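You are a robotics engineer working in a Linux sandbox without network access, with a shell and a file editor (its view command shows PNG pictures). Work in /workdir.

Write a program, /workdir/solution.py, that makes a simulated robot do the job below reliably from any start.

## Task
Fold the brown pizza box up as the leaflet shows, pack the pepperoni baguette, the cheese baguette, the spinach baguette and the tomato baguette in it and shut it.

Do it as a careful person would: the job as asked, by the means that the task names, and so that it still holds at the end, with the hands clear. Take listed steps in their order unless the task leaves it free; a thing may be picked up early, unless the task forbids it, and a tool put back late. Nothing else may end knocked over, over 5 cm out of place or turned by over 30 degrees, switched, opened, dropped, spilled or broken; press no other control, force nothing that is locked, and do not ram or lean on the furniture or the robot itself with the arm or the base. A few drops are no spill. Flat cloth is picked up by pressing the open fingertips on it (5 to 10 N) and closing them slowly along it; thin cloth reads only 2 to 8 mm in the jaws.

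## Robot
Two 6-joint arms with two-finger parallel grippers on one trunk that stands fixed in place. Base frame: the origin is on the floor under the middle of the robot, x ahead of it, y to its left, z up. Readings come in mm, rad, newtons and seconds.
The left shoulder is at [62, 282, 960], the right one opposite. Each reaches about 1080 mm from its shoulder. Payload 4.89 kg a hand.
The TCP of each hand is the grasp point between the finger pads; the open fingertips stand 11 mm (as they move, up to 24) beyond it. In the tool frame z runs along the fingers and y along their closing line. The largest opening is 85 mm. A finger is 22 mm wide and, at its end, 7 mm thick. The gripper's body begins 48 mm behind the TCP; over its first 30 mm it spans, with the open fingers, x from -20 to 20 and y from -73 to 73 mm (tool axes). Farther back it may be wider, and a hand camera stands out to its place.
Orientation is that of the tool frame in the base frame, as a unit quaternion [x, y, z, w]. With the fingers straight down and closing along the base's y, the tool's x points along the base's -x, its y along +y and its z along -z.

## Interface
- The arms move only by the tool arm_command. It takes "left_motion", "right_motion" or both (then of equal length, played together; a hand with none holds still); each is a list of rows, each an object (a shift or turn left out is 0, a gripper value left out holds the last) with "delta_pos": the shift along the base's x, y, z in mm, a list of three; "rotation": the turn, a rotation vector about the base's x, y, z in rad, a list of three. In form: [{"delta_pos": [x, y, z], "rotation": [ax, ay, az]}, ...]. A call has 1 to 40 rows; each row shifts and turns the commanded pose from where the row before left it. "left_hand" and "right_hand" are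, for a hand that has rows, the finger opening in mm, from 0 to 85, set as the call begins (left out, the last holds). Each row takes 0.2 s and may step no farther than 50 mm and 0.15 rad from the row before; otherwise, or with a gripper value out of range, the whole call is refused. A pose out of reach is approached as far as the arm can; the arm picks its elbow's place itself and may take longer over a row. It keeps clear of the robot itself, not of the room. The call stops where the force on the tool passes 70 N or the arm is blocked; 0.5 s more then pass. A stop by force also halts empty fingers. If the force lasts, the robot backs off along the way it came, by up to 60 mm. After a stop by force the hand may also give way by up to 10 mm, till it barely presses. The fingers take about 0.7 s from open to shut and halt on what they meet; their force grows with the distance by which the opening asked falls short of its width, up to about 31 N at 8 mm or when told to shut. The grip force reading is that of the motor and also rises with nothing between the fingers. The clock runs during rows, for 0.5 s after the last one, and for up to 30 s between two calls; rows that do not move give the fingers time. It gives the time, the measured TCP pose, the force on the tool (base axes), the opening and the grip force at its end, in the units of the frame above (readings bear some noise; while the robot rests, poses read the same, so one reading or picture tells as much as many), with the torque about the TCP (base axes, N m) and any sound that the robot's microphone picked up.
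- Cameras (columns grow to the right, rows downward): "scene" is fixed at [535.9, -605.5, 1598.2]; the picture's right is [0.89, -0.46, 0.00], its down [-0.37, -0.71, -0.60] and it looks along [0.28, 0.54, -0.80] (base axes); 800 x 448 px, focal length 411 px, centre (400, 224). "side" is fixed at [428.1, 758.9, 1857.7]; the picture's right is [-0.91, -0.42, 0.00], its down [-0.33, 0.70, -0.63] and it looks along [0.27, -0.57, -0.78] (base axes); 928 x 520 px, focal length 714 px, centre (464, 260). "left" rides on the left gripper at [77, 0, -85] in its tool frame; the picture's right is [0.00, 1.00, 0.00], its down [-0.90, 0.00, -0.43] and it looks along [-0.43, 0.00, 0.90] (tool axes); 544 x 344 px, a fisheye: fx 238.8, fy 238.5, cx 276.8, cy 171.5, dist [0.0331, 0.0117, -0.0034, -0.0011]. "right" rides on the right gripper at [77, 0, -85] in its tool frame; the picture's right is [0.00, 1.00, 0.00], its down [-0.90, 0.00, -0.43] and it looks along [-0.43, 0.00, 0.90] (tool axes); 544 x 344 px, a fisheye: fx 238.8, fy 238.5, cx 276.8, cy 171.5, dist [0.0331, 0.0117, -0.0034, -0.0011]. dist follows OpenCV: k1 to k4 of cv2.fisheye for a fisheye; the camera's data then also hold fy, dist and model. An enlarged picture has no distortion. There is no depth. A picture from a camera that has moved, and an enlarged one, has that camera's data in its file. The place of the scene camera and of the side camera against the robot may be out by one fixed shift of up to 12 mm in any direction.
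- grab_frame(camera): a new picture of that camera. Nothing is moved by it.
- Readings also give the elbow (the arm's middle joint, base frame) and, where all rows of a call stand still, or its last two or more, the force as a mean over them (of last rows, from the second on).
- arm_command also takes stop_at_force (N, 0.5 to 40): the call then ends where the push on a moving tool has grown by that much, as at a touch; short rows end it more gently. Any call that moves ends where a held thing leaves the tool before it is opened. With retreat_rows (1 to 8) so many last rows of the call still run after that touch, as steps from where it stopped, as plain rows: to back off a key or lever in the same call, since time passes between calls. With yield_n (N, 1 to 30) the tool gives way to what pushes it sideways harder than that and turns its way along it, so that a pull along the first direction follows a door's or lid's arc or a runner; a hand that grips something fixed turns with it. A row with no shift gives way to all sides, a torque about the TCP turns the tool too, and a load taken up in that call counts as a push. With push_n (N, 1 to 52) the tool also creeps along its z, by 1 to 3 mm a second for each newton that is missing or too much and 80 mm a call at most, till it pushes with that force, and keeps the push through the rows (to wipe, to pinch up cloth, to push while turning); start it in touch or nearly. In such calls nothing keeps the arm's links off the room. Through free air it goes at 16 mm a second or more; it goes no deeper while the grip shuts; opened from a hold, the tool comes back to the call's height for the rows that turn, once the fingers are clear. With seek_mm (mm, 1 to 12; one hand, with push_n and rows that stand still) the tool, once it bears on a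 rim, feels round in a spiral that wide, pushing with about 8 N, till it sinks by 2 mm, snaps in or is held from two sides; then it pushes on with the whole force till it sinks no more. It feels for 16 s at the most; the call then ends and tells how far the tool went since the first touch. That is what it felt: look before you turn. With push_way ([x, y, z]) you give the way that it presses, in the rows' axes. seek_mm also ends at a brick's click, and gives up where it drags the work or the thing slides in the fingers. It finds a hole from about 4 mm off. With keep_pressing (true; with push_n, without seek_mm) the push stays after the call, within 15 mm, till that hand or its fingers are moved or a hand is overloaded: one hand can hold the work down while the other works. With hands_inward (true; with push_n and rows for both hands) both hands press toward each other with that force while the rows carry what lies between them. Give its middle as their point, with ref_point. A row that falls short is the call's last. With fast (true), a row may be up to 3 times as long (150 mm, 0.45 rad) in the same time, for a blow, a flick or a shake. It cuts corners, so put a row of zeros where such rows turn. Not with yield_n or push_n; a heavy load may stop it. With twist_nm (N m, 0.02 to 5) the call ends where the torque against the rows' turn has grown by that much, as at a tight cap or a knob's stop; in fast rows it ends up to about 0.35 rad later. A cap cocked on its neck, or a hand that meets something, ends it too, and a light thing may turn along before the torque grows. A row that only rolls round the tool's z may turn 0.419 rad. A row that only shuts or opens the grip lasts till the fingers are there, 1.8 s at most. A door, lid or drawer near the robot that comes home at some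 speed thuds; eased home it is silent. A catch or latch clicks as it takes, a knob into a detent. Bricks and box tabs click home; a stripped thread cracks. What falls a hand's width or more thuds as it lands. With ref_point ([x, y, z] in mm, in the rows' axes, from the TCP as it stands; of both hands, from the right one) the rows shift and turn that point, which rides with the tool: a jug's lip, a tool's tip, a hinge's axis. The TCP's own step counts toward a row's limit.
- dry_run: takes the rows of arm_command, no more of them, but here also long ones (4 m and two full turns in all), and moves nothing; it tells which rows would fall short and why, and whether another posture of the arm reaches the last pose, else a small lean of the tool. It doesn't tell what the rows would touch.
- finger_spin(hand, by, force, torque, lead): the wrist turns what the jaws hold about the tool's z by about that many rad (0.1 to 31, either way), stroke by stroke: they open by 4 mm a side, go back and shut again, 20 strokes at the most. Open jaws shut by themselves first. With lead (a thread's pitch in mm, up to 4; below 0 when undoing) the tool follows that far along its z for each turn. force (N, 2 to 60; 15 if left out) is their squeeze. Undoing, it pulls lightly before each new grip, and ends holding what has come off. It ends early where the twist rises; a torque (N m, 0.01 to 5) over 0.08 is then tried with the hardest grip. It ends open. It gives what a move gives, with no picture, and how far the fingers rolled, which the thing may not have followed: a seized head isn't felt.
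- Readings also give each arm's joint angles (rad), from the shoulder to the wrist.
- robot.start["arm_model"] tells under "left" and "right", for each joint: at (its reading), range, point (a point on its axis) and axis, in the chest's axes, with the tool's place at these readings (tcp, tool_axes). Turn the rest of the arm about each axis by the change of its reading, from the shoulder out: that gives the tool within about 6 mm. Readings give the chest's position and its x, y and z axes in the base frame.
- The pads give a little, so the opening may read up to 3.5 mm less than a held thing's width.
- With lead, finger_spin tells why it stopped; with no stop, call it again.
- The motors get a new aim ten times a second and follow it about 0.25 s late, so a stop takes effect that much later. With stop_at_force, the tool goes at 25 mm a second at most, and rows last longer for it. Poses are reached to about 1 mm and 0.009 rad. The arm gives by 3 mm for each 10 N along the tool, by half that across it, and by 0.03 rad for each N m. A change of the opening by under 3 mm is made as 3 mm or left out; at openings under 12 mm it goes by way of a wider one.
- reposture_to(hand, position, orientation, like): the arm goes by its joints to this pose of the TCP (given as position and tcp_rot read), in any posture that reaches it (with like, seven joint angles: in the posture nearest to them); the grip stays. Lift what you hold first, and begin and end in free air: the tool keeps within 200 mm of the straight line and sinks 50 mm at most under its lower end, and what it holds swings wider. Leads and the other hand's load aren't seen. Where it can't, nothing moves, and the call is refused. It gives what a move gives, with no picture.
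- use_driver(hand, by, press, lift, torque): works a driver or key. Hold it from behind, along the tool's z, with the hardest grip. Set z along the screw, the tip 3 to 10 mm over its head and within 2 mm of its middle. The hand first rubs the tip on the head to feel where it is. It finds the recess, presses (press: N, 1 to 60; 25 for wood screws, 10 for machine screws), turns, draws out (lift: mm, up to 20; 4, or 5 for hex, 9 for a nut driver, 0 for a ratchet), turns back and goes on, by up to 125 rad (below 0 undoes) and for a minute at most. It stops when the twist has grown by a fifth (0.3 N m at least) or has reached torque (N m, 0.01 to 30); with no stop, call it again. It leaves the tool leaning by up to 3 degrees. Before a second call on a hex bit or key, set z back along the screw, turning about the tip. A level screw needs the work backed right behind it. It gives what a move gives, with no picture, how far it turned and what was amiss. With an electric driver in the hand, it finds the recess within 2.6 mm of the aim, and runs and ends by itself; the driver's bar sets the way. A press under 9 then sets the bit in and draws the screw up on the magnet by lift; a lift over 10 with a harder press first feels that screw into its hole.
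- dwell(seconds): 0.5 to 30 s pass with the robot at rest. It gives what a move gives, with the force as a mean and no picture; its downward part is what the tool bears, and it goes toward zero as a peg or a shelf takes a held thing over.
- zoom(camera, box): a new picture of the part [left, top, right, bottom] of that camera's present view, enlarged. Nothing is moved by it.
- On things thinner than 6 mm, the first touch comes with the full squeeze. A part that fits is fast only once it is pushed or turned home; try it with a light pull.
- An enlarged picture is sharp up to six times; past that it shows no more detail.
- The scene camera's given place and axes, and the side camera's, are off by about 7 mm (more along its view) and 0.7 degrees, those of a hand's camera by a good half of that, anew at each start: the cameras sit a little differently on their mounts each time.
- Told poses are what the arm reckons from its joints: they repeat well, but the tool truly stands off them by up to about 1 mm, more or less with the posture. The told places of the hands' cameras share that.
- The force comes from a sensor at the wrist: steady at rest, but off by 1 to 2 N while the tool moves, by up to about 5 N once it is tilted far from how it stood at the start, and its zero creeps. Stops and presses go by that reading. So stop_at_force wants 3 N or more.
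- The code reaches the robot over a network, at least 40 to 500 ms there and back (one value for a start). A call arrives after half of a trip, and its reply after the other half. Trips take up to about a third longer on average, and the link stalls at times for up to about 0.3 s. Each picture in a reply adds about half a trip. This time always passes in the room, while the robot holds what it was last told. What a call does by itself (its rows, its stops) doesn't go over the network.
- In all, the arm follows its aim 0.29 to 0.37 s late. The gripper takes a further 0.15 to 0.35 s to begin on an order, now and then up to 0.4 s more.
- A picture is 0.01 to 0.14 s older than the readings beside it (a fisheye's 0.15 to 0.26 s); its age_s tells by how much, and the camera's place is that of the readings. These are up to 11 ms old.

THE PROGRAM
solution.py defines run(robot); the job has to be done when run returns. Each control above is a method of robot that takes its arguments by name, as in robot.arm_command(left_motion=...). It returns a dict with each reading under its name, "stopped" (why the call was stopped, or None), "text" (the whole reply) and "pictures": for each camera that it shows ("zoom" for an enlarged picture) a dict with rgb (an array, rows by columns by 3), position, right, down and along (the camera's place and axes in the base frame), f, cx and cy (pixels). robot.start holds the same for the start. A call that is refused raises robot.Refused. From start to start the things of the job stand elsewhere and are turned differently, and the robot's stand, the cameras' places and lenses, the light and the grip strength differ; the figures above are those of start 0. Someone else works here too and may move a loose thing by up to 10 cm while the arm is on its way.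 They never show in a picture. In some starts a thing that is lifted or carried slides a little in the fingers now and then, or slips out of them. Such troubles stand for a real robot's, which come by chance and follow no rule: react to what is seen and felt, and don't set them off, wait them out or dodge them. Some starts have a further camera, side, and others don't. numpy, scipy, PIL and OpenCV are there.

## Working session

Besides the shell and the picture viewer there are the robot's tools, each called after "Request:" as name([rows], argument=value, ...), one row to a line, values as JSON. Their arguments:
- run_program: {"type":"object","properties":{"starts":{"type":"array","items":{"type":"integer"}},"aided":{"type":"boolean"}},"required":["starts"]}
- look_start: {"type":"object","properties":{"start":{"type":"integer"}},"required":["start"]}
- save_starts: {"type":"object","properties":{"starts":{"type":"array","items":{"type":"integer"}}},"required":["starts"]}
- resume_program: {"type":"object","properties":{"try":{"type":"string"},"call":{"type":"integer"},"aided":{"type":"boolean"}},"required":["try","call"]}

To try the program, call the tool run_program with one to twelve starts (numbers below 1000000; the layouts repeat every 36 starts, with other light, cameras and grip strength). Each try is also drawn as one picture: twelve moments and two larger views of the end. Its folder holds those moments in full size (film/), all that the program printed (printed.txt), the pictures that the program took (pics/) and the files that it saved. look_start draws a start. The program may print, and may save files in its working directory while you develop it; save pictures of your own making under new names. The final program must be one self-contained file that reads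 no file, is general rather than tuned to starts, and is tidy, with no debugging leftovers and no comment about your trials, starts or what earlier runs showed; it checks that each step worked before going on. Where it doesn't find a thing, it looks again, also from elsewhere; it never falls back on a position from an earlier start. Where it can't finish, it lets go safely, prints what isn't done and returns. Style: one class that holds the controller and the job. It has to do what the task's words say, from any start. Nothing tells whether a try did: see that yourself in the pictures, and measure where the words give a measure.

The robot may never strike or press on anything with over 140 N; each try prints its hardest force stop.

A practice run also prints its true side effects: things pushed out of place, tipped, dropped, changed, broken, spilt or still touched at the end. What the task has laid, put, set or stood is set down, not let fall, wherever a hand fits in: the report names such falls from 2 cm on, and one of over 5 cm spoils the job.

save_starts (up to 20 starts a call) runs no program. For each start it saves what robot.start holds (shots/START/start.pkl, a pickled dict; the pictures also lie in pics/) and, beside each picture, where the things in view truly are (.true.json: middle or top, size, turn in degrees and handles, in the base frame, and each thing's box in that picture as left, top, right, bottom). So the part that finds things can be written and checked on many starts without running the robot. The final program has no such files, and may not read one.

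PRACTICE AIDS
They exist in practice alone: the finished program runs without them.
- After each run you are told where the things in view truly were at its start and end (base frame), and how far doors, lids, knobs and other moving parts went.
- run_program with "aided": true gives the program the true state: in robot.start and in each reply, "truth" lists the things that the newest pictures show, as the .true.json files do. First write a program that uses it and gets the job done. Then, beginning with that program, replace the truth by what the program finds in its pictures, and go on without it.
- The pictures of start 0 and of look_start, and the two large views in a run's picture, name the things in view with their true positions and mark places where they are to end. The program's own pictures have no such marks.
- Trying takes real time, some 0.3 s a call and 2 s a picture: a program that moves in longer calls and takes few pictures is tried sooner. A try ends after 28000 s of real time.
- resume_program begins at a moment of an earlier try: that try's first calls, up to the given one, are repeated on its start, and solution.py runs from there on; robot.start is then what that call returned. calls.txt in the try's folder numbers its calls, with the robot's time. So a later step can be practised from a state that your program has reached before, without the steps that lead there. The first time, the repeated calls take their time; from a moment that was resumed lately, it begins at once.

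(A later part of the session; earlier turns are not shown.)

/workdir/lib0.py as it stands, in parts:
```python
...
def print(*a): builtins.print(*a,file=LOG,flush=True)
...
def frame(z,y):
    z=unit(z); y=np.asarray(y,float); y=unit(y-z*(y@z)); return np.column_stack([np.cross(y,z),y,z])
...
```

View /workdir/v/m.png

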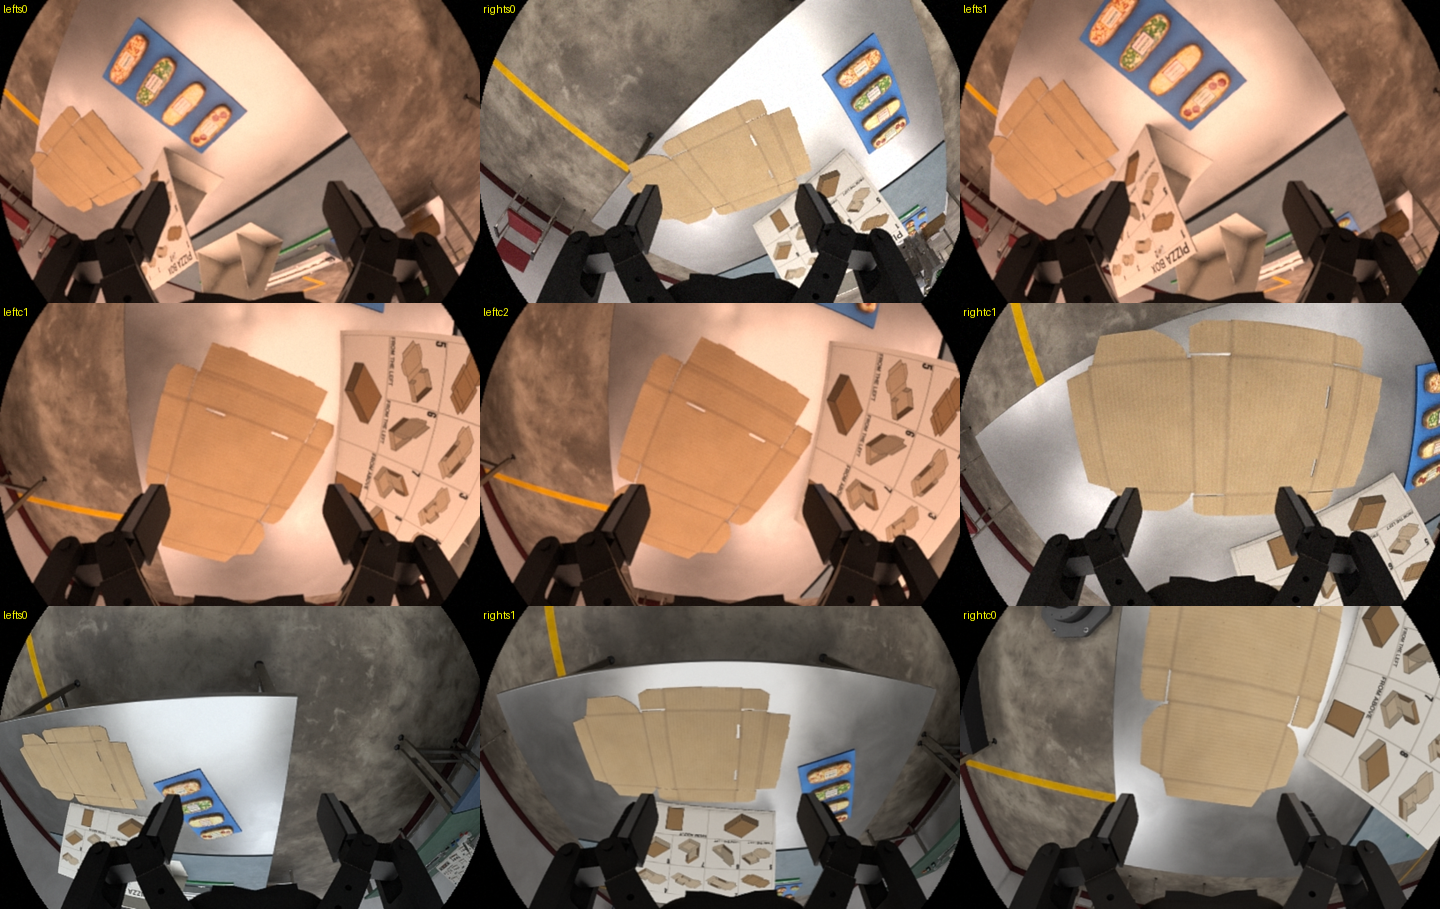

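```bash
cd /workdir && for s in 7 34 12; do cut -c1-210 runs/048_start$s/log.txt | grep -v '^\[[12]\]'; done | head -40
```

```text
[3]  t=9.8 r tip=[-445.2  -74.   335.4] e=[-1.1 -0.1 -0.1] F=[-0.3  0.  -0.5] o=85.3 
[4]  t=14.2 l tip=[-34.3 131.7 281.2] e=[-29.5  88.6  11.2] F=[-0.7 -0.3 -0.4] o=85.3 SHORT [0.562, 1.127, 0.0, 0.073, 1.236, 1.59, -0.197]
left hand would fall short: row 1 (row 1: joint 3 at its end (1 is at the shoulder); short by 92.0 mm and 0.157 rad; no clear posture reaches the last pose from here)
[4]  t=14.2 l tip=[-34.3 131.7 281.2] e=[-29.5  88.6  11.2] F=[-0.7 -0.3 -0.4] o=85.3 
[5]  t=15.9 l tip=[-35.2 128.9 278.1] e=[-56.1  94.2  78.1] F=[-0.3 -0.1 -0.7] o=85.3 SHORT [0.565, 1.154, 0.0, 0.028, 1.218, 1.59, -0.147]
left hand would fall short: row 1, 2 (row 1: joint 3 at its end (1 is at the shoulder); short by 63.0 mm and 0.559 rad; no clear posture reaches the last pose from here)
[5]  t=15.9 l tip=[-35.2 128.9 278.1] e=[-56.1  94.2  78.1] F=[-0.3 -0.1 -0.7] o=85.3 
[6]  t=17.9 l tip=[-36.4 126.  276.4] e=[-38.1 100.6   6.4] F=[-1.4  0.5  0.6] o=85.3 SHORT [0.567, 1.161, 0.0, 0.019, 1.222, 1.585, -0.031]
left hand would fall short: row 1, 2, 3 (row 1: joint 3 at its end (1 is at the shoulder); short by 34.0 mm and 0.75 rad; no clear posture reaches the last pose from here)
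[6]  t=17.9 l tip=[-36.4 126.  276.4] e=[-38.1 100.6   6.4] F=[-1.4  0.5  0.6] o=85.3 
[7]  t=25.4 l tip=[ -8.8 758.7 337.2] e=[-0.1  0.1  1.7] F=[ 0.   0.3 -0.8] o=85.3 
[8]  t=29.4 r tip=[ -50.7 -139.3  269.2] e=[-1.   0.3 -0.8] F=[ 0.3 -0.4 -0.2] o=85.3 
[9]  t=33.9 r tip=[ -31.1 -120.1  199.8] e=[-0.8 -0.5 -0.2] F=[-0.1  0.1  0.3] o=85.3 
[10]  t=38.3 r tip=[ -51.5 -119.9  269.5] e=[-1.5 -0.7 -0.5] F=[ 0.  -0.5 -0.2] o=85.3 
[3]  t=7.9 r tip=[-352.2 -275.5  335.1] e=[-1.  -0.3 -0.4] F=[-0.7 -0.3 -0.3] o=85.2 
[4]  t=12.0 l tip=[-80.7 115.6 281.4] e=[-30.3  76.2  11.4] F=[ 0.8 -0.1  0.5] o=85.2 SHORT [0.543, 1.115, 0.0, 0.098, 1.248, 1.59, -0.641]
left hand would fall short: row 1 (row 1: joint 3 at its end (1 is at the shoulder); short by 81.0 mm and 0.227 rad; no clear posture reaches the last pose from here; it does with the tool turned by [-0.314, -0
[4]  t=12.0 l tip=[-80.7 115.6 281.4] e=[-30.3  76.2  11.4] F=[ 0.8 -0.1  0.5] o=85.2 
[5]  t=13.1 l tip=[-79.8 112.7 277.1] e=[-48.9  93.7  77.1] F=[ 0.6 -0.1  0.1] o=85.2 SHORT [0.543, 1.131, 0.0, 0.079, 1.243, 1.581, -0.586]
left hand would fall short: row 1, 2 (row 1: joint 3 at its end (1 is at the shoulder); short by 62.0 mm and 0.524 rad; no clear posture reaches the last pose from here)
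[5]  t=13.1 l tip=[-79.8 112.7 277.1] e=[-48.9  93.7  77.1] F=[ 0.6 -0.1  0.1] o=85.2 
[6]  t=14.5 l tip=[-79.7 109.6 275.7] e=[-29.1  90.3   5.7] F=[ 0.6 -0.4  0.4] o=85.2 SHORT [0.548, 1.124, 0.0, 0.096, 1.262, 1.587, -0.469]
left hand would fall short: row 1, 2, 3 (row 1: joint 3 at its end (1 is at the shoulder); short by 30.0 mm and 0.716 rad; no clear posture reaches the last pose from here)
[6]  t=14.5 l tip=[-79.7 109.6 275.7] e=[-29.1  90.3   5.7] F=[ 0.6 -0.4  0.4] o=85.2 
[7]  t=21.0 l tip=[-368.1  664.3  334.3] e=[ 0.4 -0.2 -1.2] F=[ 0.4 -0.7  0.1] o=85.2 
[8]  t=25.8 r tip=[ -49.9 -140.   269.9] e=[ 0.   0.1 -0.1] F=[-1.  -0.1 -0.1] o=85.2 
[9]  t=29.8 r tip=[ -29.6 -120.5  200. ] e=[ 0.4 -0.4  0. ] F=[-0.8 -0.8  1.9] o=85.2 
[10]  t=33.9 r tip=[ -50.7 -120.7  269.8] e=[-0.7 -0.8 -0.2] F=[-0.2 -0.1 -0.5] o=85.2 
[3]  t=10.6 r tip=[-232.  -551.9  335.8] e=[-1.  -0.3  0.3] F=[ 0.   0.5 -0.2] o=85.0 
[4]  t=15.0 l tip=[-49.5  40.4 270.3] e=[0.6 0.2 0.3] F=[-0.7  0.2 -0.7] o=85.0 
[5]  t=19.7 l tip=[-29.1  20.7 200.7] e=[1.1 0.6 0.7] F=[-1.6  0.5  0. ] o=85.0 
[6]  t=24.4 l tip=[-48.4  21.6 270.3] e=[1.7 1.3 0.3] F=[-0.2  0.8 -1.1] o=85.0 
[7]  t=29.2 l tip=[-385.8  376.2  336.3] e=[1.5 0.5 0.8] F=[-1.1  0.2 -0.4] o=85.0 
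[8]  t=35.0 r tip=[ -51.7 -139.7  269.3] e=[-1.7  0.5 -0.7] F=[-0.3 -0.1 -0.4] o=85.0 
[9]  t=39.7 r tip=[ -32.2 -120.   200.1] e=[-2.2  0.4  0.1] F=[-0.8 -0.2  0.3] o=85.0 
[10]  t=44.4 r tip=[ -51.6 -119.3  269.7] e=[-1.6  0.8 -0.3] F=[ 0.1  0.4 -0.8] o=85.0 
```

```bash
mkdir -p /workdir/src && cd /workdir && cat > src/a_head.py <<'EOF'
"""Fold the pizza box as the leaflet shows, pack the four baguettes in it and shut it.

Lengths are in mm and angles in degrees.  The box frame has its origin under the middle of the
box's base, Y toward the front wall and Z up.  A pose is a pair (TCP position, rotation matrix).
"""
import itertools

import cv2
import numpy as np
from scipy.optimize import least_squares
from scipy.spatial import cKDTree
from scipy.spatial.transform import Rotation

EX, EY, UP = np.eye(3)
HANDS = ('left', 'right')
TABLE = 740.0

# The blank: parent panel, a point of the crease, the way the panel lies from it, its outline.
CARD = 3.0
PANELS = {
    'base': (None, None, None, [(-119, -86.5), (119, -86.5), (119, 86.5), (-119, 86.5)]),
    'front': ('base', (0, 86.5), (0, 1), [(-116.2, 86.5), (116.2, 86.5), (116.2, 139.5), (-116.2, 139.5)]),
    'top': ('front', (0, 139.5), (0, 1), [(-116.2, 139.5), (116.2, 139.5), (116.2, 146.2), (-116.2, 146.2)]),
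    'inner': ('top', (0, 146.2), (0, 1), [(-116.2, 146.2), (116.2, 146.2), (113.3, 196.5), (-113.3, 196.5)]),
    'back': ('base', (0, -86.5), (0, -1), [(-119, -86.5), (119, -86.5), (119, -139.7), (-119, -139.7)]),
    'lid': ('back', (0, -139.7), (0, -1), [(-115, -139.7), (115, -139.7), (115, -303), (-115, -303)]),
    'flap': ('lid', (0, -303), (0, -1), [(-110, -303), (110, -303), (99.6, -345.6), (-99.6, -345.6)]),
}
for _x in (-1, 1):
    PANELS['side', _x] = ('base', (119 * _x, 0), (_x, 0),
                          [(x * _x, y) for x, y in ((119, -83.3), (172, -83.3), (172, 83.3), (119, 83.3))])
    PANELS['wing', _x] = ('lid', (114.6 * _x, 0), (_x, 0),
                          [(x * _x, y) for x, y in ((114.6, -144.5), (143, -166), (160, -193.6), (160, -277), (114.6, -295))])
    for _y in (-1, 1):
        PANELS['ear', _x, _y] = (('side', _x), (0, 83.2 * _y), (0, _y),
                                 [(x * _x, y * _y) for x, y in ((122.5, 83.2), (170, 83.2), (170, 122), (160, 142.2), (122.5, 142.2))])


def vec(*values):
    return np.array(values, float)


def unit(v):
    return v / np.linalg.norm(v, axis=-1, keepdims=True)


def cos(degrees):
    return np.cos(np.radians(degrees))


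def sin(degrees):
    return np.sin(np.radians(degrees))


def turn(axis, degrees):
    return Rotation.from_rotvec(np.radians(degrees) * np.asarray(axis, float)).as_matrix()


def tool_axes(fingers, camera_side):
    """The rotation of a tool whose fingers point one way and whose camera stands toward the other."""
    z = unit(fingers)
    x = unit(camera_side - z * (camera_side @ z))
    return np.column_stack([x, np.cross(z, x), z])


def box_frame(place):
    """Origin and axes of a box that stands at place = (x, y, yaw)."""
    return vec(place[0], place[1], TABLE), turn(UP, place[2])


def panel_frames(folds):
    """For each panel, the rotation and shift that take the flat blank's middle plane into the box frame."""
    frames = {'base': (np.eye(3), UP * CARD / 2)}
    for name, (parent, crease, way, _) in PANELS.items():
        if parent:
            rot, shift = frames[parent]
            fold, crease = turn((way[1], -way[0], 0), folds.get(name, 0)), vec(*crease, 0)
            frames[name] = rot @ fold, shift + rot @ (crease - fold @ crease)
    return frames


def project(cam, points):
    """Pixels at which a fisheye camera shows the points."""
    d = (points - cam['position']) @ cam['axes']
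    r = np.hypot(d[..., 0], d[..., 1]) + 1e-9
    t = np.arctan2(r, d[..., 2])
    bent = t * np.polyval([*cam['dist'][::-1], 1], t * t)
    return cam['centre'] + cam['focal'] * d[..., :2] * (bent / r)[..., None]


def rays(cam, pixels):
    """Unit directions, in the base frame, in which a fisheye camera sees the pixels."""
    flat = (pixels - cam['centre']) / cam['focal']
    bent = t = np.linalg.norm(flat, axis=-1, keepdims=True) + 1e-9
    for _ in range(6):
        t = bent / np.polyval([*cam['dist'][::-1], 1], t * t)
    return np.concatenate([flat / bent * np.sin(t), np.cos(t)], -1) @ cam['axes'].T


def sample(image, cam, points):
    """The image's values where the points show; NaN off the picture."""
    pixels = project(cam, points).astype(np.float32)
    return cv2.remap(image, pixels[..., 0], pixels[..., 1], cv2.INTER_LINEAR, borderValue=(np.nan,) * 4)


class Unfinished(Exception):
    """A step could not be completed."""


EOF
cat > src/c_vision.py <<'EOF'
    # ------------------------------------------------------------------ seeing the box

    def develop(self, hand, picture):
        """A view: the picture with its brightness and its likeness to card, and the camera's told data."""
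        rgb = picture['rgb'].astype(np.float32)
        log = np.log(rgb + 6)
        grey = rgb.mean(2)
        if hand not in self.cast:
            neutral = (grey > 60) & (rgb.max(2) < 245)
            self.cast[hand] = np.median((log - log.mean(2, keepdims=True))[neutral], axis=0)
        log -= self.cast[hand]
        warmth = log[..., 0] - log[..., 2]
        card = np.clip(warmth / 0.55, -0.2, 1.1)
        card[cv2.blur(grey, (3, 3)) < 42] = np.nan
        cam = {'position': np.array(picture['position'], float), 'dist': list(picture['dist']),
               'axes': np.column_stack([picture[k] for k in ('right', 'down', 'along')]),
               'focal': vec(picture['f'], picture['fy']), 'centre': vec(picture['cx'], picture['cy']) - 0.5}
        return {'hand': hand, 'log': log, 'grey': grey, 'card': card, 'told': cam}

    def camera(self, view, mount=None):
        """The view's camera, corrected for how it truly sits on the hand."""
        mount = self.mount[view['hand']] if mount is None else mount
        cam = view['told']
        return dict(cam, position=cam['position'] + cam['axes'] @ mount[:3], axes=cam['axes'] @ turn(mount[3:6], 1),
                    focal=cam['focal'] * (1 + mount[6] / 100))

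    @staticmethod
    def rim(folds, step=8):
        """Points along all panels' edges in the box frame, with each edge's way, and the panel's normal and middle."""
        rows = []
        for name, (rot, shift) in panel_frames(folds).items():
            corners = np.array([(*corner, 0) for corner in PANELS[name][3]], float) @ rot.T + shift
            for a, b in zip(corners, np.roll(corners, -1, 0)):
                count = int(np.linalg.norm(b - a) / step + 0.01)
                rows += [(a + (b - a) * (k + 0.5) / count, unit(b - a), rot[:, 2], corners.mean(0)) for k in range(count)]
        return np.array(rows).transpose(1, 0, 2)

    @staticmethod
    def crossings(folds, eye, points):
        """How far along each ray from the eye, as a share of the way to its point, the first card lies."""
        nearest = np.full(len(points), np.inf)
        for name, (rot, shift) in panel_frames(folds).items():
            start, ways = (eye - shift) @ rot, (points - eye) @ rot
            outline = np.array(PANELS[name][3], float)
            sides = np.roll(outline, -1, 0) - outline
            for face in (-CARD / 2, CARD / 2):
                share = (face - start[2]) / (ways[:, 2] + 1e-9)
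                off = (start[:2] + share[:, None] * ways[:, :2])[:, None] - outline
                across = sides[:, 0] * off[..., 1] - sides[:, 1] * off[..., 0]
                hit = (share > 0) & ((across >= 0).all(1) | (across <= 0).all(1))
                nearest[hit] = np.minimum(nearest[hit], share[hit])
        return nearest

    def silhouette(self, folds, eye, step=8):
        """The box's outline as seen from the eye (box frame): which rim points, where, and the way out."""
        points, along, normal, middle = self.rim(folds, step)
        out = unit(np.cross(points - eye, along))
        out *= np.sign(((points - middle) * out).sum(1))[:, None]
        points = points + normal * np.sign((normal * out).sum(1))[:, None] * CARD / 2
        free = np.isinf(self.crossings(folds, eye, points + 2 * out)) & np.isinf(self.crossings(folds, eye, points + 9 * out))
        return free, points[free], out[free]

    def find_edges(self, view, place, folds, reach):
        """Match the box's outline to the card's edges in a view, looking so far to either side."""
        cam, (origin, axes) = self.camera(view), box_frame(place)
        free, points, out = self.silhouette(folds, (cam['position'] - origin) @ axes)
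        world, out = origin + points @ axes.T, out @ axes.T
        pixel = np.linalg.norm(world - cam['position'], axis=1) / cam['focal'][0]
        steps = np.arange(-reach - 4, reach + 4.1, 0.5)
        profile = sample(view['card'], cam, world[:, None] + (pixel[:, None] * steps)[..., None] * out[:, None])
        fall = (profile[:, :-8] - profile[:, 8:])[:, 4:-4] + 0.5 * (profile[:, :-16] - profile[:, 16:])
        score = np.nan_to_num(fall, nan=-1) * (1 - 0.3 * (steps[8:-8] / reach) ** 2)
        best = score.argmax(1)
        around = np.nan_to_num(profile)[np.arange(len(best))[:, None], best[:, None] + np.arange(2, 15)]
        drop = np.maximum(around[:, :-1] - around[:, 1:], 0) ** 2 + 1e-9
        shift = steps[best] + 1.25 + 0.5 * (drop @ np.arange(12)) / drop.sum(1)
        seen = np.isfinite(profile[:, len(steps) // 2 - 8:len(steps) // 2 + 9]).all(1)
        good = score.max(1) > 0.5
        target = project(cam, world + (pixel * shift)[:, None] * out)
        across = project(cam, world + out) - project(cam, world)
        return {'view': view, 'which': np.flatnonzero(free)[good], 'points': points[good], 'target': target[good],
                'across': (across / (across ** 2).sum(1, keepdims=True))[good], 'seen': max(seen.sum(), good.sum())}

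    def misfit(self, match, place, bend=0, mount=None):
        """Distances between the matched edges and the outline of a box at that place."""
        origin, axes = box_frame(place)
        pixels = project(self.camera(match['view'], mount), origin + (match['points'] + bend) @ axes.T)
        return ((pixels - match['target']) * match['across']).sum(1)

    def fit_box(self, views, place, loose=(), reaches=(14, 6, 3)):
        """Refine the box's place and the angles of the loose panels; also tell what share of the outline agrees."""
        place, folds = np.array(place, float), dict(self.folds)
        for reach in reaches:
            matches = [self.find_edges(view, place, folds, reach) for view in views]
            if sum(len(m['points']) for m in matches) < 20:
                return place, folds, 0.0
            rim = self.rim(folds)[0]
            sway = np.array([self.rim({**folds, name: folds.get(name, 0) + 1})[0] - rim for name in loose]).reshape(-1, *rim.shape)

            def errors(x):
                bend = np.tensordot(x[3:], sway, 1)
                return np.concatenate([self.misfit(m, place + x[:3], bend[m['which']]) for m in matches] + [0.1 * x])

            fit = least_squares(errors, np.zeros(3 + len(loose)), loss='cauchy', f_scale=reach / 3)
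            place += fit.x[:3]
            folds.update({name: folds.get(name, 0) + change for name, change in zip(loose, fit.x[3:])})
        close = np.abs(fit.fun[:-len(fit.x)]) < 2.5
        return place, folds, close.sum() / max(sum(m['seen'] for m in matches), 40)

    def search_box(self, views, guess, span, yaws):
        """The places near a guess at which the box's outline best parts card from what lies around it."""
        ticks = np.arange(-span, span + 1, 10.0)
        shifts = np.array([(x, y, 0) for x in ticks for y in ticks])
        found = []
        for yaw in guess[2] + np.asarray(yaws):
            origin, axes = box_frame((guess[0], guess[1], yaw))
            total = np.zeros(len(shifts))
            for view in views:
                cam = self.camera(view)
                _, points, out = self.silhouette(self.folds, (cam['position'] - origin) @ axes, 25)
                inside, outside = (sample(view['card'], cam, shifts[:, None] + origin + (points + k * out) @ axes.T) for k in (-12, 12))
                total += np.nan_to_num(np.clip(inside, 0, 1) - np.clip(outside, 0, 1)).mean(1)
            found.append((total.max(), *(origin + shifts[total.argmax()])[:2], yaw))
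        return [vec(*row[1:]) for row in sorted(found, reverse=True)[:3]]

    def calibrate(self, views):
        """Learn how the hand cameras sit from several views of the flat blank, and where that lies."""
        spread = np.tile([3, 3, 3, 0.4, 0.4, 0.4, 0.3], 2)
        for reach in (10, 4, 3):
            matches = [self.find_edges(view, self.place, {}, reach) for view in views]

            def errors(x):
                mounts = dict(zip(HANDS, x[3:].reshape(2, 7)))
                return np.concatenate([0.3 * self.misfit(m, x[:3], 0, mounts[m['view']['hand']]) for m in matches] + [0.4 * x[3:] / spread])

            x = least_squares(errors, np.concatenate([self.place, *(self.mount[h] for h in HANDS)]), loss='soft_l1', f_scale=0.5).x
            self.place, self.mount = x[:3], dict(zip(HANDS, x[3:].reshape(2, 7)))

EOF
cat > off.py <<'EOF'
import pickle,glob,time,sys,numpy as np,os
np.set_printoptions(precision=2,suppress=True,linewidth=200)
def load(parts=None):
    fs=sorted(glob.glob('src/[b-y]_*.py')); src=open('src/a_head.py').read()
    if not any('b_' in f for f in fs): src+='class PizzaBoxJob:\n'
    src+=''.join(open(f).read() for f in fs); g={}; exec(compile(src,'sol','exec'),g); return g
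G=load(); globals().update({k:v for k,v in G.items() if not k.startswith('__')})
def blank_job():
    j=PizzaBoxJob.__new__(PizzaBoxJob); j.cast={}; j.mount={h:np.zeros(7) for h in HANDS}; j.folds={}; return j
def true_place(T):
    L={'right side':(-119,0),'left side':(119,0),'back wall':(0,-86.5),'front wall':(0,86.5)}; P=[(0,0)];Q=[T['brown pizza box']['centre'][:2]]
    for k,v in L.items():
        if k in T: P.append(v); Q.append(T[k]['pivot'][:2])
    if 'lid' in T and abs(T.get('back wall',{'now':9})['now'])<2: P.append((0,-139.7)); Q.append(T['lid']['pivot'][:2])
    if len(P)<3: return np.array([*Q[0],(T['brown pizza box']['yaw'])%360-180])
    P=np.array(P,float);Q=np.array(Q,float); p=P-P.mean(0); q=Q-Q.mean(0)
    a=np.arctan2((p[:,0]*q[:,1]-p[:,1]*q[:,0]).sum(),(p*q).sum()); B=np.array([[np.cos(a),-np.sin(a)],[np.sin(a),np.cos(a)]])
    return np.array([*(Q.mean(0)-B@P.mean(0)),np.degrees(a)])
EOF
cat > t4.py <<'EOF'
from off import *
for f in sorted(glob.glob('runs/048_*/rec.pkl')):
    rec,T=pickle.load(open(f,'rb')); j=blank_job(); tp=true_place(T); t0=time.time()
    V=[j.develop(r['hand'],r['pic']) for r in rec]
    c=j.search_box(V[2:4],(750,-150,0),330,np.arange(-60,61,5)); t1=time.time()
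    p,_,q=j.fit_box(V[:4],c[0]); j.place=p
    e0=[j.fit_box([v],tp)[0]-tp for v in V]
    j.calibrate(V)
    r=[j.fit_box([v],tp) for v in V]; e1=[x[0]-tp for x in r]
    print(f[8:17],'srch',c[0]-tp,'fit',p-tp,round(q,2),'cal',j.place-tp,'rms0',np.sqrt(np.mean(np.square(e0),0)),'rms1',np.sqrt(np.mean(np.square(e1),0)),'q',np.array([x[2] for x in r]).min().round(2),round(t1-t0,1),round(time.time()-t1,1))
    print('    ',j.mount['left'],j.mount['right'])
EOF
python3 t4.py
```

```text
_start12/ srch [ 0.47 -5.46 -0.44] fit [-3.28 -2.05 -0.94] 0.56 cal [-0.85 -0.91 -0.05] rms0 [4.75 3.11 0.68] rms1 [0.9  1.18 0.18] q 0.8 2.7 3.3
     [ 3.71  0.06 -3.88 -0.14 -0.21 -0.64  0.9 ] [  3.78  -1.16 -12.07  -0.14   0.01  -0.41   0.36]
_start16/ srch [-2.03 -2.04 -2.91] fit [-1.9  -4.21 -0.17] 0.82 cal [ 0.04  0.15 -0.03] rms0 [3.54 3.7  0.16] rms1 [0.4  0.44 0.1 ] q 0.89 3.1 3.4
     [-2.43  6.61  0.95  0.43  0.82 -0.   -1.28] [ 2.72 -0.45  3.89 -0.13  0.26  0.16 -0.15]
_start18/ srch [-4.65 -0.03  1.45] fit [-5.63 -4.58 -0.43] 0.53 cal [-1.24 -0.13 -0.32] rms0 [3.88 3.69 0.26] rms1 [1.44 0.55 0.35] q 0.85 3.0 3.3
     [ 3.25 -5.76 -7.14 -0.61 -0.61  0.04  0.46] [ 4.8   1.44 -0.19 -0.22 -0.02  0.    0.42]
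_start2/r srch [ 0.94  3.22 -1.25] fit [-3.49  6.28  0.14] 0.64 cal [-1.12 -0.77 -0.14] rms0 [4.21 6.2  0.32] rms1 [1.15 1.   0.17] q 0.88 2.9 3.3
     [-6.03  4.18  6.9   0.35 -0.    0.01 -0.79] [-5.34 -0.9  -2.52 -0.83 -0.13  0.26 -0.01]
_start22/ srch [-2.88  7.39  1.35] fit [ 0.73  5.1  -0.22] 0.86 cal [ 0.55 -0.38 -0.21] rms0 [3.13 3.   0.23] rms1 [0.62 0.59 0.22] q 0.94 2.9 3.3
     [-0.16  1.83  2.76  0.47 -0.27 -0.14 -0.13] [ 0.22 -0.45 -1.16 -0.16 -0.59 -0.1   0.39]
_start27/ srch [-8.01 -5.54  2.2 ] fit [-2.48 -5.   -0.58] 0.32 cal [-0.84  0.11 -0.34] rms0 [5.09 4.13 0.33] rms1 [0.99 0.37 0.41] q 0.64 3.0 3.6
     [ 0.33  1.02 -5.14 -0.33 -0.15  0.14  0.07] [ 4.14 -2.93 -5.22 -0.25  0.12  0.01  0.38]
_start34/ srch [3.78 1.22 0.95] fit [4.71 0.89 0.17] 0.62 cal [-1.71  0.74  0.1 ] rms0 [5.17 4.46 0.24] rms1 [1.73 0.78 0.16] q 0.88 3.0 3.5
     [-4.76 -0.54 -8.67  0.37 -0.17  0.26  0.45] [-2.44 -4.07 -2.99  0.05  0.34 -0.01  0.62]
_start7/r srch [ 0.78 -1.8   2.42] fit [-3.72 -2.32  0.76] 0.44 cal [-0.24  0.3  -0.11] rms0 [3.77 5.04 0.29] rms1 [0.4  0.36 0.16] q 0.88 2.7 3.3
     [-0.75  9.49 11.07  0.54  0.06  0.08 -0.22] [-1.59 -2.35 -7.6  -0.02 -0.05  0.29  0.11]
```

```bash
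cd /workdir && cat > t5.py <<'EOF'
from off import *
import collections,cv2
acc=0;n=0
for f in sorted(glob.glob('runs/048_*/rec.pkl')):
    rec,T=pickle.load(open(f,'rb')); j=blank_job(); tp=true_place(T)
    V=[j.develop(r['hand'],r['pic']) for r in rec]; j.place=tp.copy(); j.calibrate(V)
    o,B=box_frame(j.place)
    X,Y=np.meshgrid(np.arange(-190,190.1,0.5),np.arange(-365,215,0.5)); P=o+np.stack([X,Y,0*X+3],-1)@B.T
    for r,v in zip(rec,V):
        if r['tag']!='c1' and r['tag']!='c0': continue
        im=sample(r['pic']['rgb'].astype(np.float32),j.camera(v),P); w=np.isfinite(sample(v['card'],j.camera(v),P))
        d=np.linalg.norm(P-v['told']['position'],axis=-1); w=w*(300/d)**6
        acc=acc+np.nan_to_num(im)*w[...,None]; n=n+w
im=acc/(n[...,None]+1e-9); im=(im+im[:,::-1])/2; im=np.clip((im-im.mean())*1.8+140,0,255).astype(np.uint8)
im=cv2.resize(im[:,380:],None,fx=1.5,fy=1.5,interpolation=cv2.INTER_CUBIC)
for name,(_,_,_,pl) in PANELS.items():
    for x,y in pl:
        if x>0: cv2.circle(im,(int(x*3+0.75),int((y+365)*3+0.75)),2,(255,0,0),-1)
for a in range(0,190,10):
    for b in range(-360,215,10): im[(b+365)*3,a*3]=(0,0,255)
cv2.imwrite('v/a.png',cv2.rotate(im[:,120:,::-1],cv2.ROTATE_90_COUNTERCLOCKWISE))
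EOF
python3 t5.py
```

```text
(no output)
```

View /workdir/v/a.png

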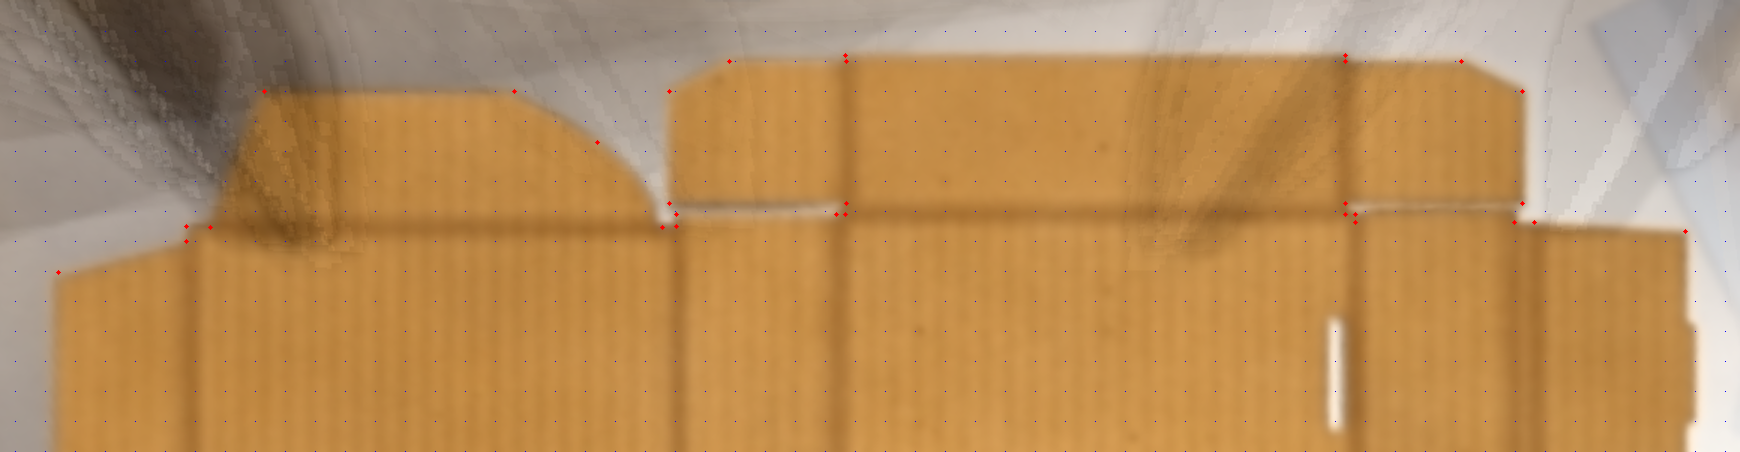

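```bash
cd /workdir && python3 - <<'EOF'
s=open('src/a_head.py').read()
s=s.replace("[(-116.2, 86.5), (116.2, 86.5), (116.2, 139.5), (-116.2, 139.5)]","[(-120.5, 86.5), (120.5, 86.5), (120.5, 139.5), (-120.5, 139.5)]")
s=s.replace("[(-119, -86.5), (119, -86.5), (119, -139.7), (-119, -139.7)]","[(-120.5, -86.5), (120.5, -86.5), (120.5, -139.7), (-120.5, -139.7)]")
s=s.replace("((114.6, -144.5), (143, -166), (160, -193.6), (160, -277), (114.6, -295))","((114.6, -145), (130, -151.5), (146, -168), (160, -193.6), (160, -277), (114.6, -295))")
s=s.replace("    for _y in (-1, 1):","    PANELS['tab', _x] = ('inner', (0, 196.5), (0, 1), [(x * _x, y) for x, y in ((49, 196.5), (84, 196.5), (83, 200), (50, 200))])\n    for _y in (-1, 1):")
open('src/a_head.py','w').write(s)
s=open('src/c_vision.py').read()
s=s.replace("""axes=cam['axes'] @ turn(mount[3:6], 1),
                    focal=cam['focal'] * (1 + mount[6] / 100))""","""axes=cam['axes'] @ turn(mount[3:6], 1),
                    swell=mount[6])""")
s=s.replace("""        pixels = project(self.camera(match['view'], mount), origin + (match['points'] + bend) @ axes.T)
        return ((pixels - match['target']) * match['across']).sum(1)""","""        cam = self.camera(match['view'], mount)
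        pixels = project(cam, origin + (match['points'] + bend) @ axes.T)
        return ((pixels - match['target']) * match['across']).sum(1) + cam['swell'] * np.linalg.norm(match['across'], axis=1)""")
s=s.replace("[3, 3, 3, 0.4, 0.4, 0.4, 0.3]","[4, 4, 5, 0.4, 0.4, 0.4, 0.5]")
open('src/c_vision.py','w').write(s)
EOF
cat > t5.py <<'EOF'
from off import *
import collections
lab=[]
for name,(_,_,_,pl) in [(k,PANELS[k]) for k in panel_frames({})]:
    c=np.array(pl,float)
    for a,b in zip(c,np.roll(c,-1,0)):
        m=(a+b)/2; lab+=[(name if isinstance(name,str) else name[0],abs(round(m[0])),round(m[1]))]*int(np.linalg.norm(b-a)/8+0.01)
R=collections.defaultdict(list)
for f in sorted(glob.glob('runs/048_*/rec.pkl')):
    rec,T=pickle.load(open(f,'rb')); j=blank_job(); tp=true_place(T)
    V=[j.develop(r['hand'],r['pic']) for r in rec]; j.place=tp.copy(); j.calibrate(V)
    e1=[j.fit_box([v],tp)[0]-tp for v in V]
    print(f[8:17],j.place-tp,np.sqrt(np.mean(np.square(e1),0)),j.mount['left'],j.mount['right'])
    for v in V[4:]:
        m=j.find_edges(v,j.place,{},3)
        for i,e in zip(m['which'],j.misfit(m,j.place)): R[lab[i]].append(-e)
print('  '.join(f'{k}:{np.median(v):.1f}' for k,v in R.items() if len(v)>20))
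EOF
python3 t5.py
```

```text
_start12/ [-1.   -1.57 -0.08] [0.99 1.67 0.19] [ 1.47  0.1   0.31 -0.12  0.03 -0.59 -0.11] [ 4.64 -0.54 -8.3  -0.   -0.11 -0.37 -0.55]
_start16/ [-0.36 -0.03 -0.05] [0.43 0.26 0.15] [ 0.51  6.57 -3.28  0.47  0.38  0.01 -0.53] [ 3.32 -0.14  6.04 -0.    0.22  0.11 -0.74]
_start18/ [-1.58 -0.46 -0.28] [1.6  0.59 0.31] [ 1.59 -5.41 -4.36 -0.53 -0.44  0.05 -0.26] [ 5.22  1.98  3.59 -0.09 -0.06 -0.02 -0.5 ]
_start2/r [-1.16 -0.9  -0.19] [1.21 0.89 0.24] [-3.73  3.87  4.13  0.31 -0.31  0.05 -0.26] [-5.24 -0.67 -0.55 -0.73 -0.15  0.29 -0.52]
_start22/ [ 0.2  -0.37 -0.15] [0.32 0.46 0.18] [-0.29  2.04  2.51  0.54 -0.29 -0.15 -0.22] [-0.86  0.02  2.61 -0.02 -0.45 -0.14 -0.53]
_start27/ [-1.01 -0.12 -0.3 ] [1.03 0.37 0.32] [-0.14  1.06 -4.48 -0.28 -0.11  0.12 -0.14] [ 3.59 -1.51 -0.32 -0.    0.19 -0.01 -0.77]
_start34/ [-2.22  0.68  0.21] [2.27 0.87 0.22] [-6.7  -0.92 -6.19  0.41  0.02  0.22 -0.12] [-3.25 -3.13  2.36  0.25  0.46 -0.11 -0.62]
_start7/r [-0.58  0.17 -0.07] [0.62 0.32 0.13] [-0.54  9.2  10.66  0.56  0.    0.08 -0.24] [-1.39 -1.57 -4.7   0.14 -0.05  0.21 -0.6 ]
('front', 0, 140):1.0  ('inner', 115, 171):-0.1  ('inner', 0, 196):0.5  ('lid', 115, -221):-0.0  ('lid', 0, -303):-0.3  ('flap', 105, -324):-0.6  ('flap', 0, -346):0.6  ('side', 172, 0):-0.4  ('wing', 138, -160):-0.2  ('wing', 153, -181):-0.9  ('wing', 160, -235):-0.5  ('wing', 137, -286):0.4  ('tab', 66, 200):-0.2  ('ear', 170, -103):-0.3  ('ear', 165, -132):0.0  ('ear', 141, -142):0.7  ('ear', 170, 103):-0.2  ('ear', 165, 132):0.2  ('ear', 141, 142):0.4  ('wing', 122, -148):0.2
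```

```bash
cd /workdir
cat > src/d_scene.py <<'EOF'
    # ------------------------------------------------------------------ seeing the table and what stands on it

    def table_map(self, view, image, height=0):
        """An image of the view, laid flat on a level plane over the table."""
        return sample(image, self.camera(view), GRID + UP * height)

    def find_table_edge(self, views):
        """The table's near edge: the unit vector into the table, and the edge's offset along it."""
        origin, axes = box_frame(self.place)
        local = (GRID - origin) @ axes
        covered = (np.abs(local[..., 0]) < 195) & (np.abs(local[..., 1] + 73) < 295)
        slopes = np.array([np.gradient(cv2.GaussianBlur(self.table_map(v, np.log(v['grey'] + 6)), (5, 5), 1.3)) for v in views])
        slope = np.ma.median(np.ma.masked_invalid(slopes), axis=0).filled(0)
        keep = ~covered & (np.isfinite(slopes[:, 0]).sum(0) >= 2)
        spots, slope = GRID[keep] - origin, slope[:, keep].T
        best = (0, None, None)
        for angle in np.arange(-75, 75.1, 0.5):
            inward = vec(cos(angle), sin(angle), 0)
            votes = np.clip(slope @ inward[:2] - np.abs(slope @ vec(inward[1], -inward[0])), 0, 0.08)
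            totals, ticks = np.histogram(spots @ inward, np.arange(-450, -60, 2.0), weights=votes)
            totals = np.convolve(totals, [1, 2, 3, 3, 2, 1], 'same')
            if totals.max() > best[0]:
                best = totals.max(), inward, ticks[totals.argmax()] + origin @ inward
        if best[0] < 15:
            raise Unfinished('the table edge was not found')
        return best[1:]

    def find_board(self, views):
        """The corners of the blue board that lies nearest to the robot, or None."""
        blue = np.fmax.reduce([self.table_map(v, v['log'][..., 2] - v['log'][..., 0], BOARD_TOP) for v in views]) > 0.8
        blue = cv2.morphologyEx(blue.astype(np.uint8), cv2.MORPH_CLOSE, np.ones((5, 5)))
        count, labels = cv2.connectedComponents(blue)
        boards = []
        for label in range(1, count):
            shape = cv2.minAreaRect(GRID[labels == label][:, :2].astype(np.float32))
            if 130 < min(shape[1]) < 230 and 250 < max(shape[1]) < 400:
                boards.append(np.column_stack([cv2.boxPoints(shape), np.full(4, TABLE + BOARD_TOP)]))
        return min(boards, key=lambda corners: np.linalg.norm(corners.mean(0)[:2]), default=None)

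    def find_obstacles(self, first, second):
        """Points of the tall things on the table, by matching two views of one camera."""
        old, new = (view['grey'].astype(np.uint8) for view in (first, second))
        clear = cv2.erode(np.isfinite(first['card']).astype(np.uint8), np.ones((3, 3)))
        marks = cv2.goodFeaturesToTrack(old, 900, 0.01, 4, mask=clear)
        eyes = [self.camera(view) for view in (first, second)]
        ways = rays(eyes[0], marks[:, 0])
        guess = project(eyes[1], eyes[0]['position'] + 650 * ways).astype(np.float32)[:, None]
        track = dict(winSize=(11, 11), maxLevel=2, flags=cv2.OPTFLOW_USE_INITIAL_FLOW)
        there = cv2.calcOpticalFlowPyrLK(old, new, marks, guess.copy(), **track)[0]
        back = cv2.calcOpticalFlowPyrLK(new, old, there, there + marks - guess, **track)[0]
        others, base = rays(eyes[1], there[:, 0]), eyes[1]['position'] - eyes[0]['position']
        normal = np.cross(ways, others)
        depth = (np.cross(base, others) * normal).sum(1) / ((normal ** 2).sum(1) + 1e-12)
        points = eyes[0]['position'] + depth[:, None] * ways
        sound = (np.linalg.norm(back - marks, axis=2)[:, 0] < 0.4) & (np.linalg.norm(project(eyes[1], points) - there[:, 0], axis=1) < 0.7)
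        inward, offset = self.edge
        points = points[sound & (depth > 250) & (depth < 1200) & (points @ inward > offset + 250)
                        & (points[:, 2] > TABLE + 45) & (points[:, 2] < TABLE + 320)]
        return points[cKDTree(points).query(points, 4)[0][:, -1] < 45] if len(points) > 4 else points[:0]

EOF
python3 - <<'EOF'
s=open('src/a_head.py').read()
s=s.replace("TABLE = 740.0\n","TABLE = 740.0\nBOARD_TOP = 8.0\nGRID = np.stack(np.meshgrid(np.arange(250, 1260, 4.0), np.arange(-850, 700, 4.0), TABLE, indexing='ij'), -1)[:, :, 0]\n")
s=s.replace("-345.6","-346").replace("142.2","142.6")
open('src/a_head.py','w').write(s)
EOF
cat > t6.py <<'EOF'
from off import *
import cv2
tiles=[]
for f in sorted(glob.glob('runs/048_*/rec.pkl')):
    rec,T=pickle.load(open(f,'rb')); j=blank_job(); tp=true_place(T); j.place=tp
    V=[j.develop(r['hand'],r['pic']) for r in rec[:4]]; t0=time.time()
    j.edge=j.find_table_edge(V); bd=j.find_board(V); ob=np.vstack([j.find_obstacles(V[0],V[2]),j.find_obstacles(V[1],V[3])])
    print(f[8:17],round(np.degrees(np.arctan2(j.edge[0][1],j.edge[0][0])),1),round(j.edge[1]),'v',round(tp[:2]@j.edge[0][:2]-j.edge[1]),None if bd is None else bd.mean(0)[:2]-T['baguette board']['centre'][:2],len(ob),round(time.time()-t0,1))
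    im=np.nan_to_num(j.table_map(V[3],rec[3]['pic']['rgb'].astype(np.float32))).astype(np.uint8)[:,:,::-1].copy()
    U=lambda p:(int((p[1]+850)/4),int((p[0]-250)/4)); n=j.edge[0]; t=np.cross(UP,n); c=n*j.edge[1]
    cv2.line(im,U(c-t*2000),U(c+t*2000),(0,0,255),1)
    if bd is not None: cv2.polylines(im,[np.array([U(p) for p in bd])],True,(0,255,255),1)
    for p in ob: cv2.circle(im,U(p),1,(255,int((p[2]-740)*0.8),0),-1)
    tiles.append(im[::-1,::-1])
cv2.imwrite('v/a.png',np.vstack([np.hstack(tiles[i:i+4]) for i in range(0,len(tiles),4)]))
EOF
python3 t6.py
```

```text
_start12/ 0.0 532 v 238 [ -1.22 -11.5 ] 26 0.9
_start16/ 45.0 226 v 194 [-4.8  -5.22] 33 0.7
_start18/ -0.5 532 v 194 [-4.33 -8.21] 25 0.7
_start2/r 45.5 176 v 168 [-9.24  2.49] 21 0.9Traceback (most recent call last):
  File "/workdir/t6.py", line 8, in <module>
    print(f[8:17],round(np.degrees(np.arctan2(j.edge[0][1],j.edge[0][0])),1),round(j.edge[1]),'v',round(tp[:2]@j.edge[0][:2]-j.edge[1]),None if bd is None else bd.mean(0)[:2]-T['baguette board']['centre'][:2],len(ob),round(time.time()-t0,1))
                                                                                                                                                                               ~^^^^^^^^^^^^^^^^^^
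KeyError: 'baguette board'
```

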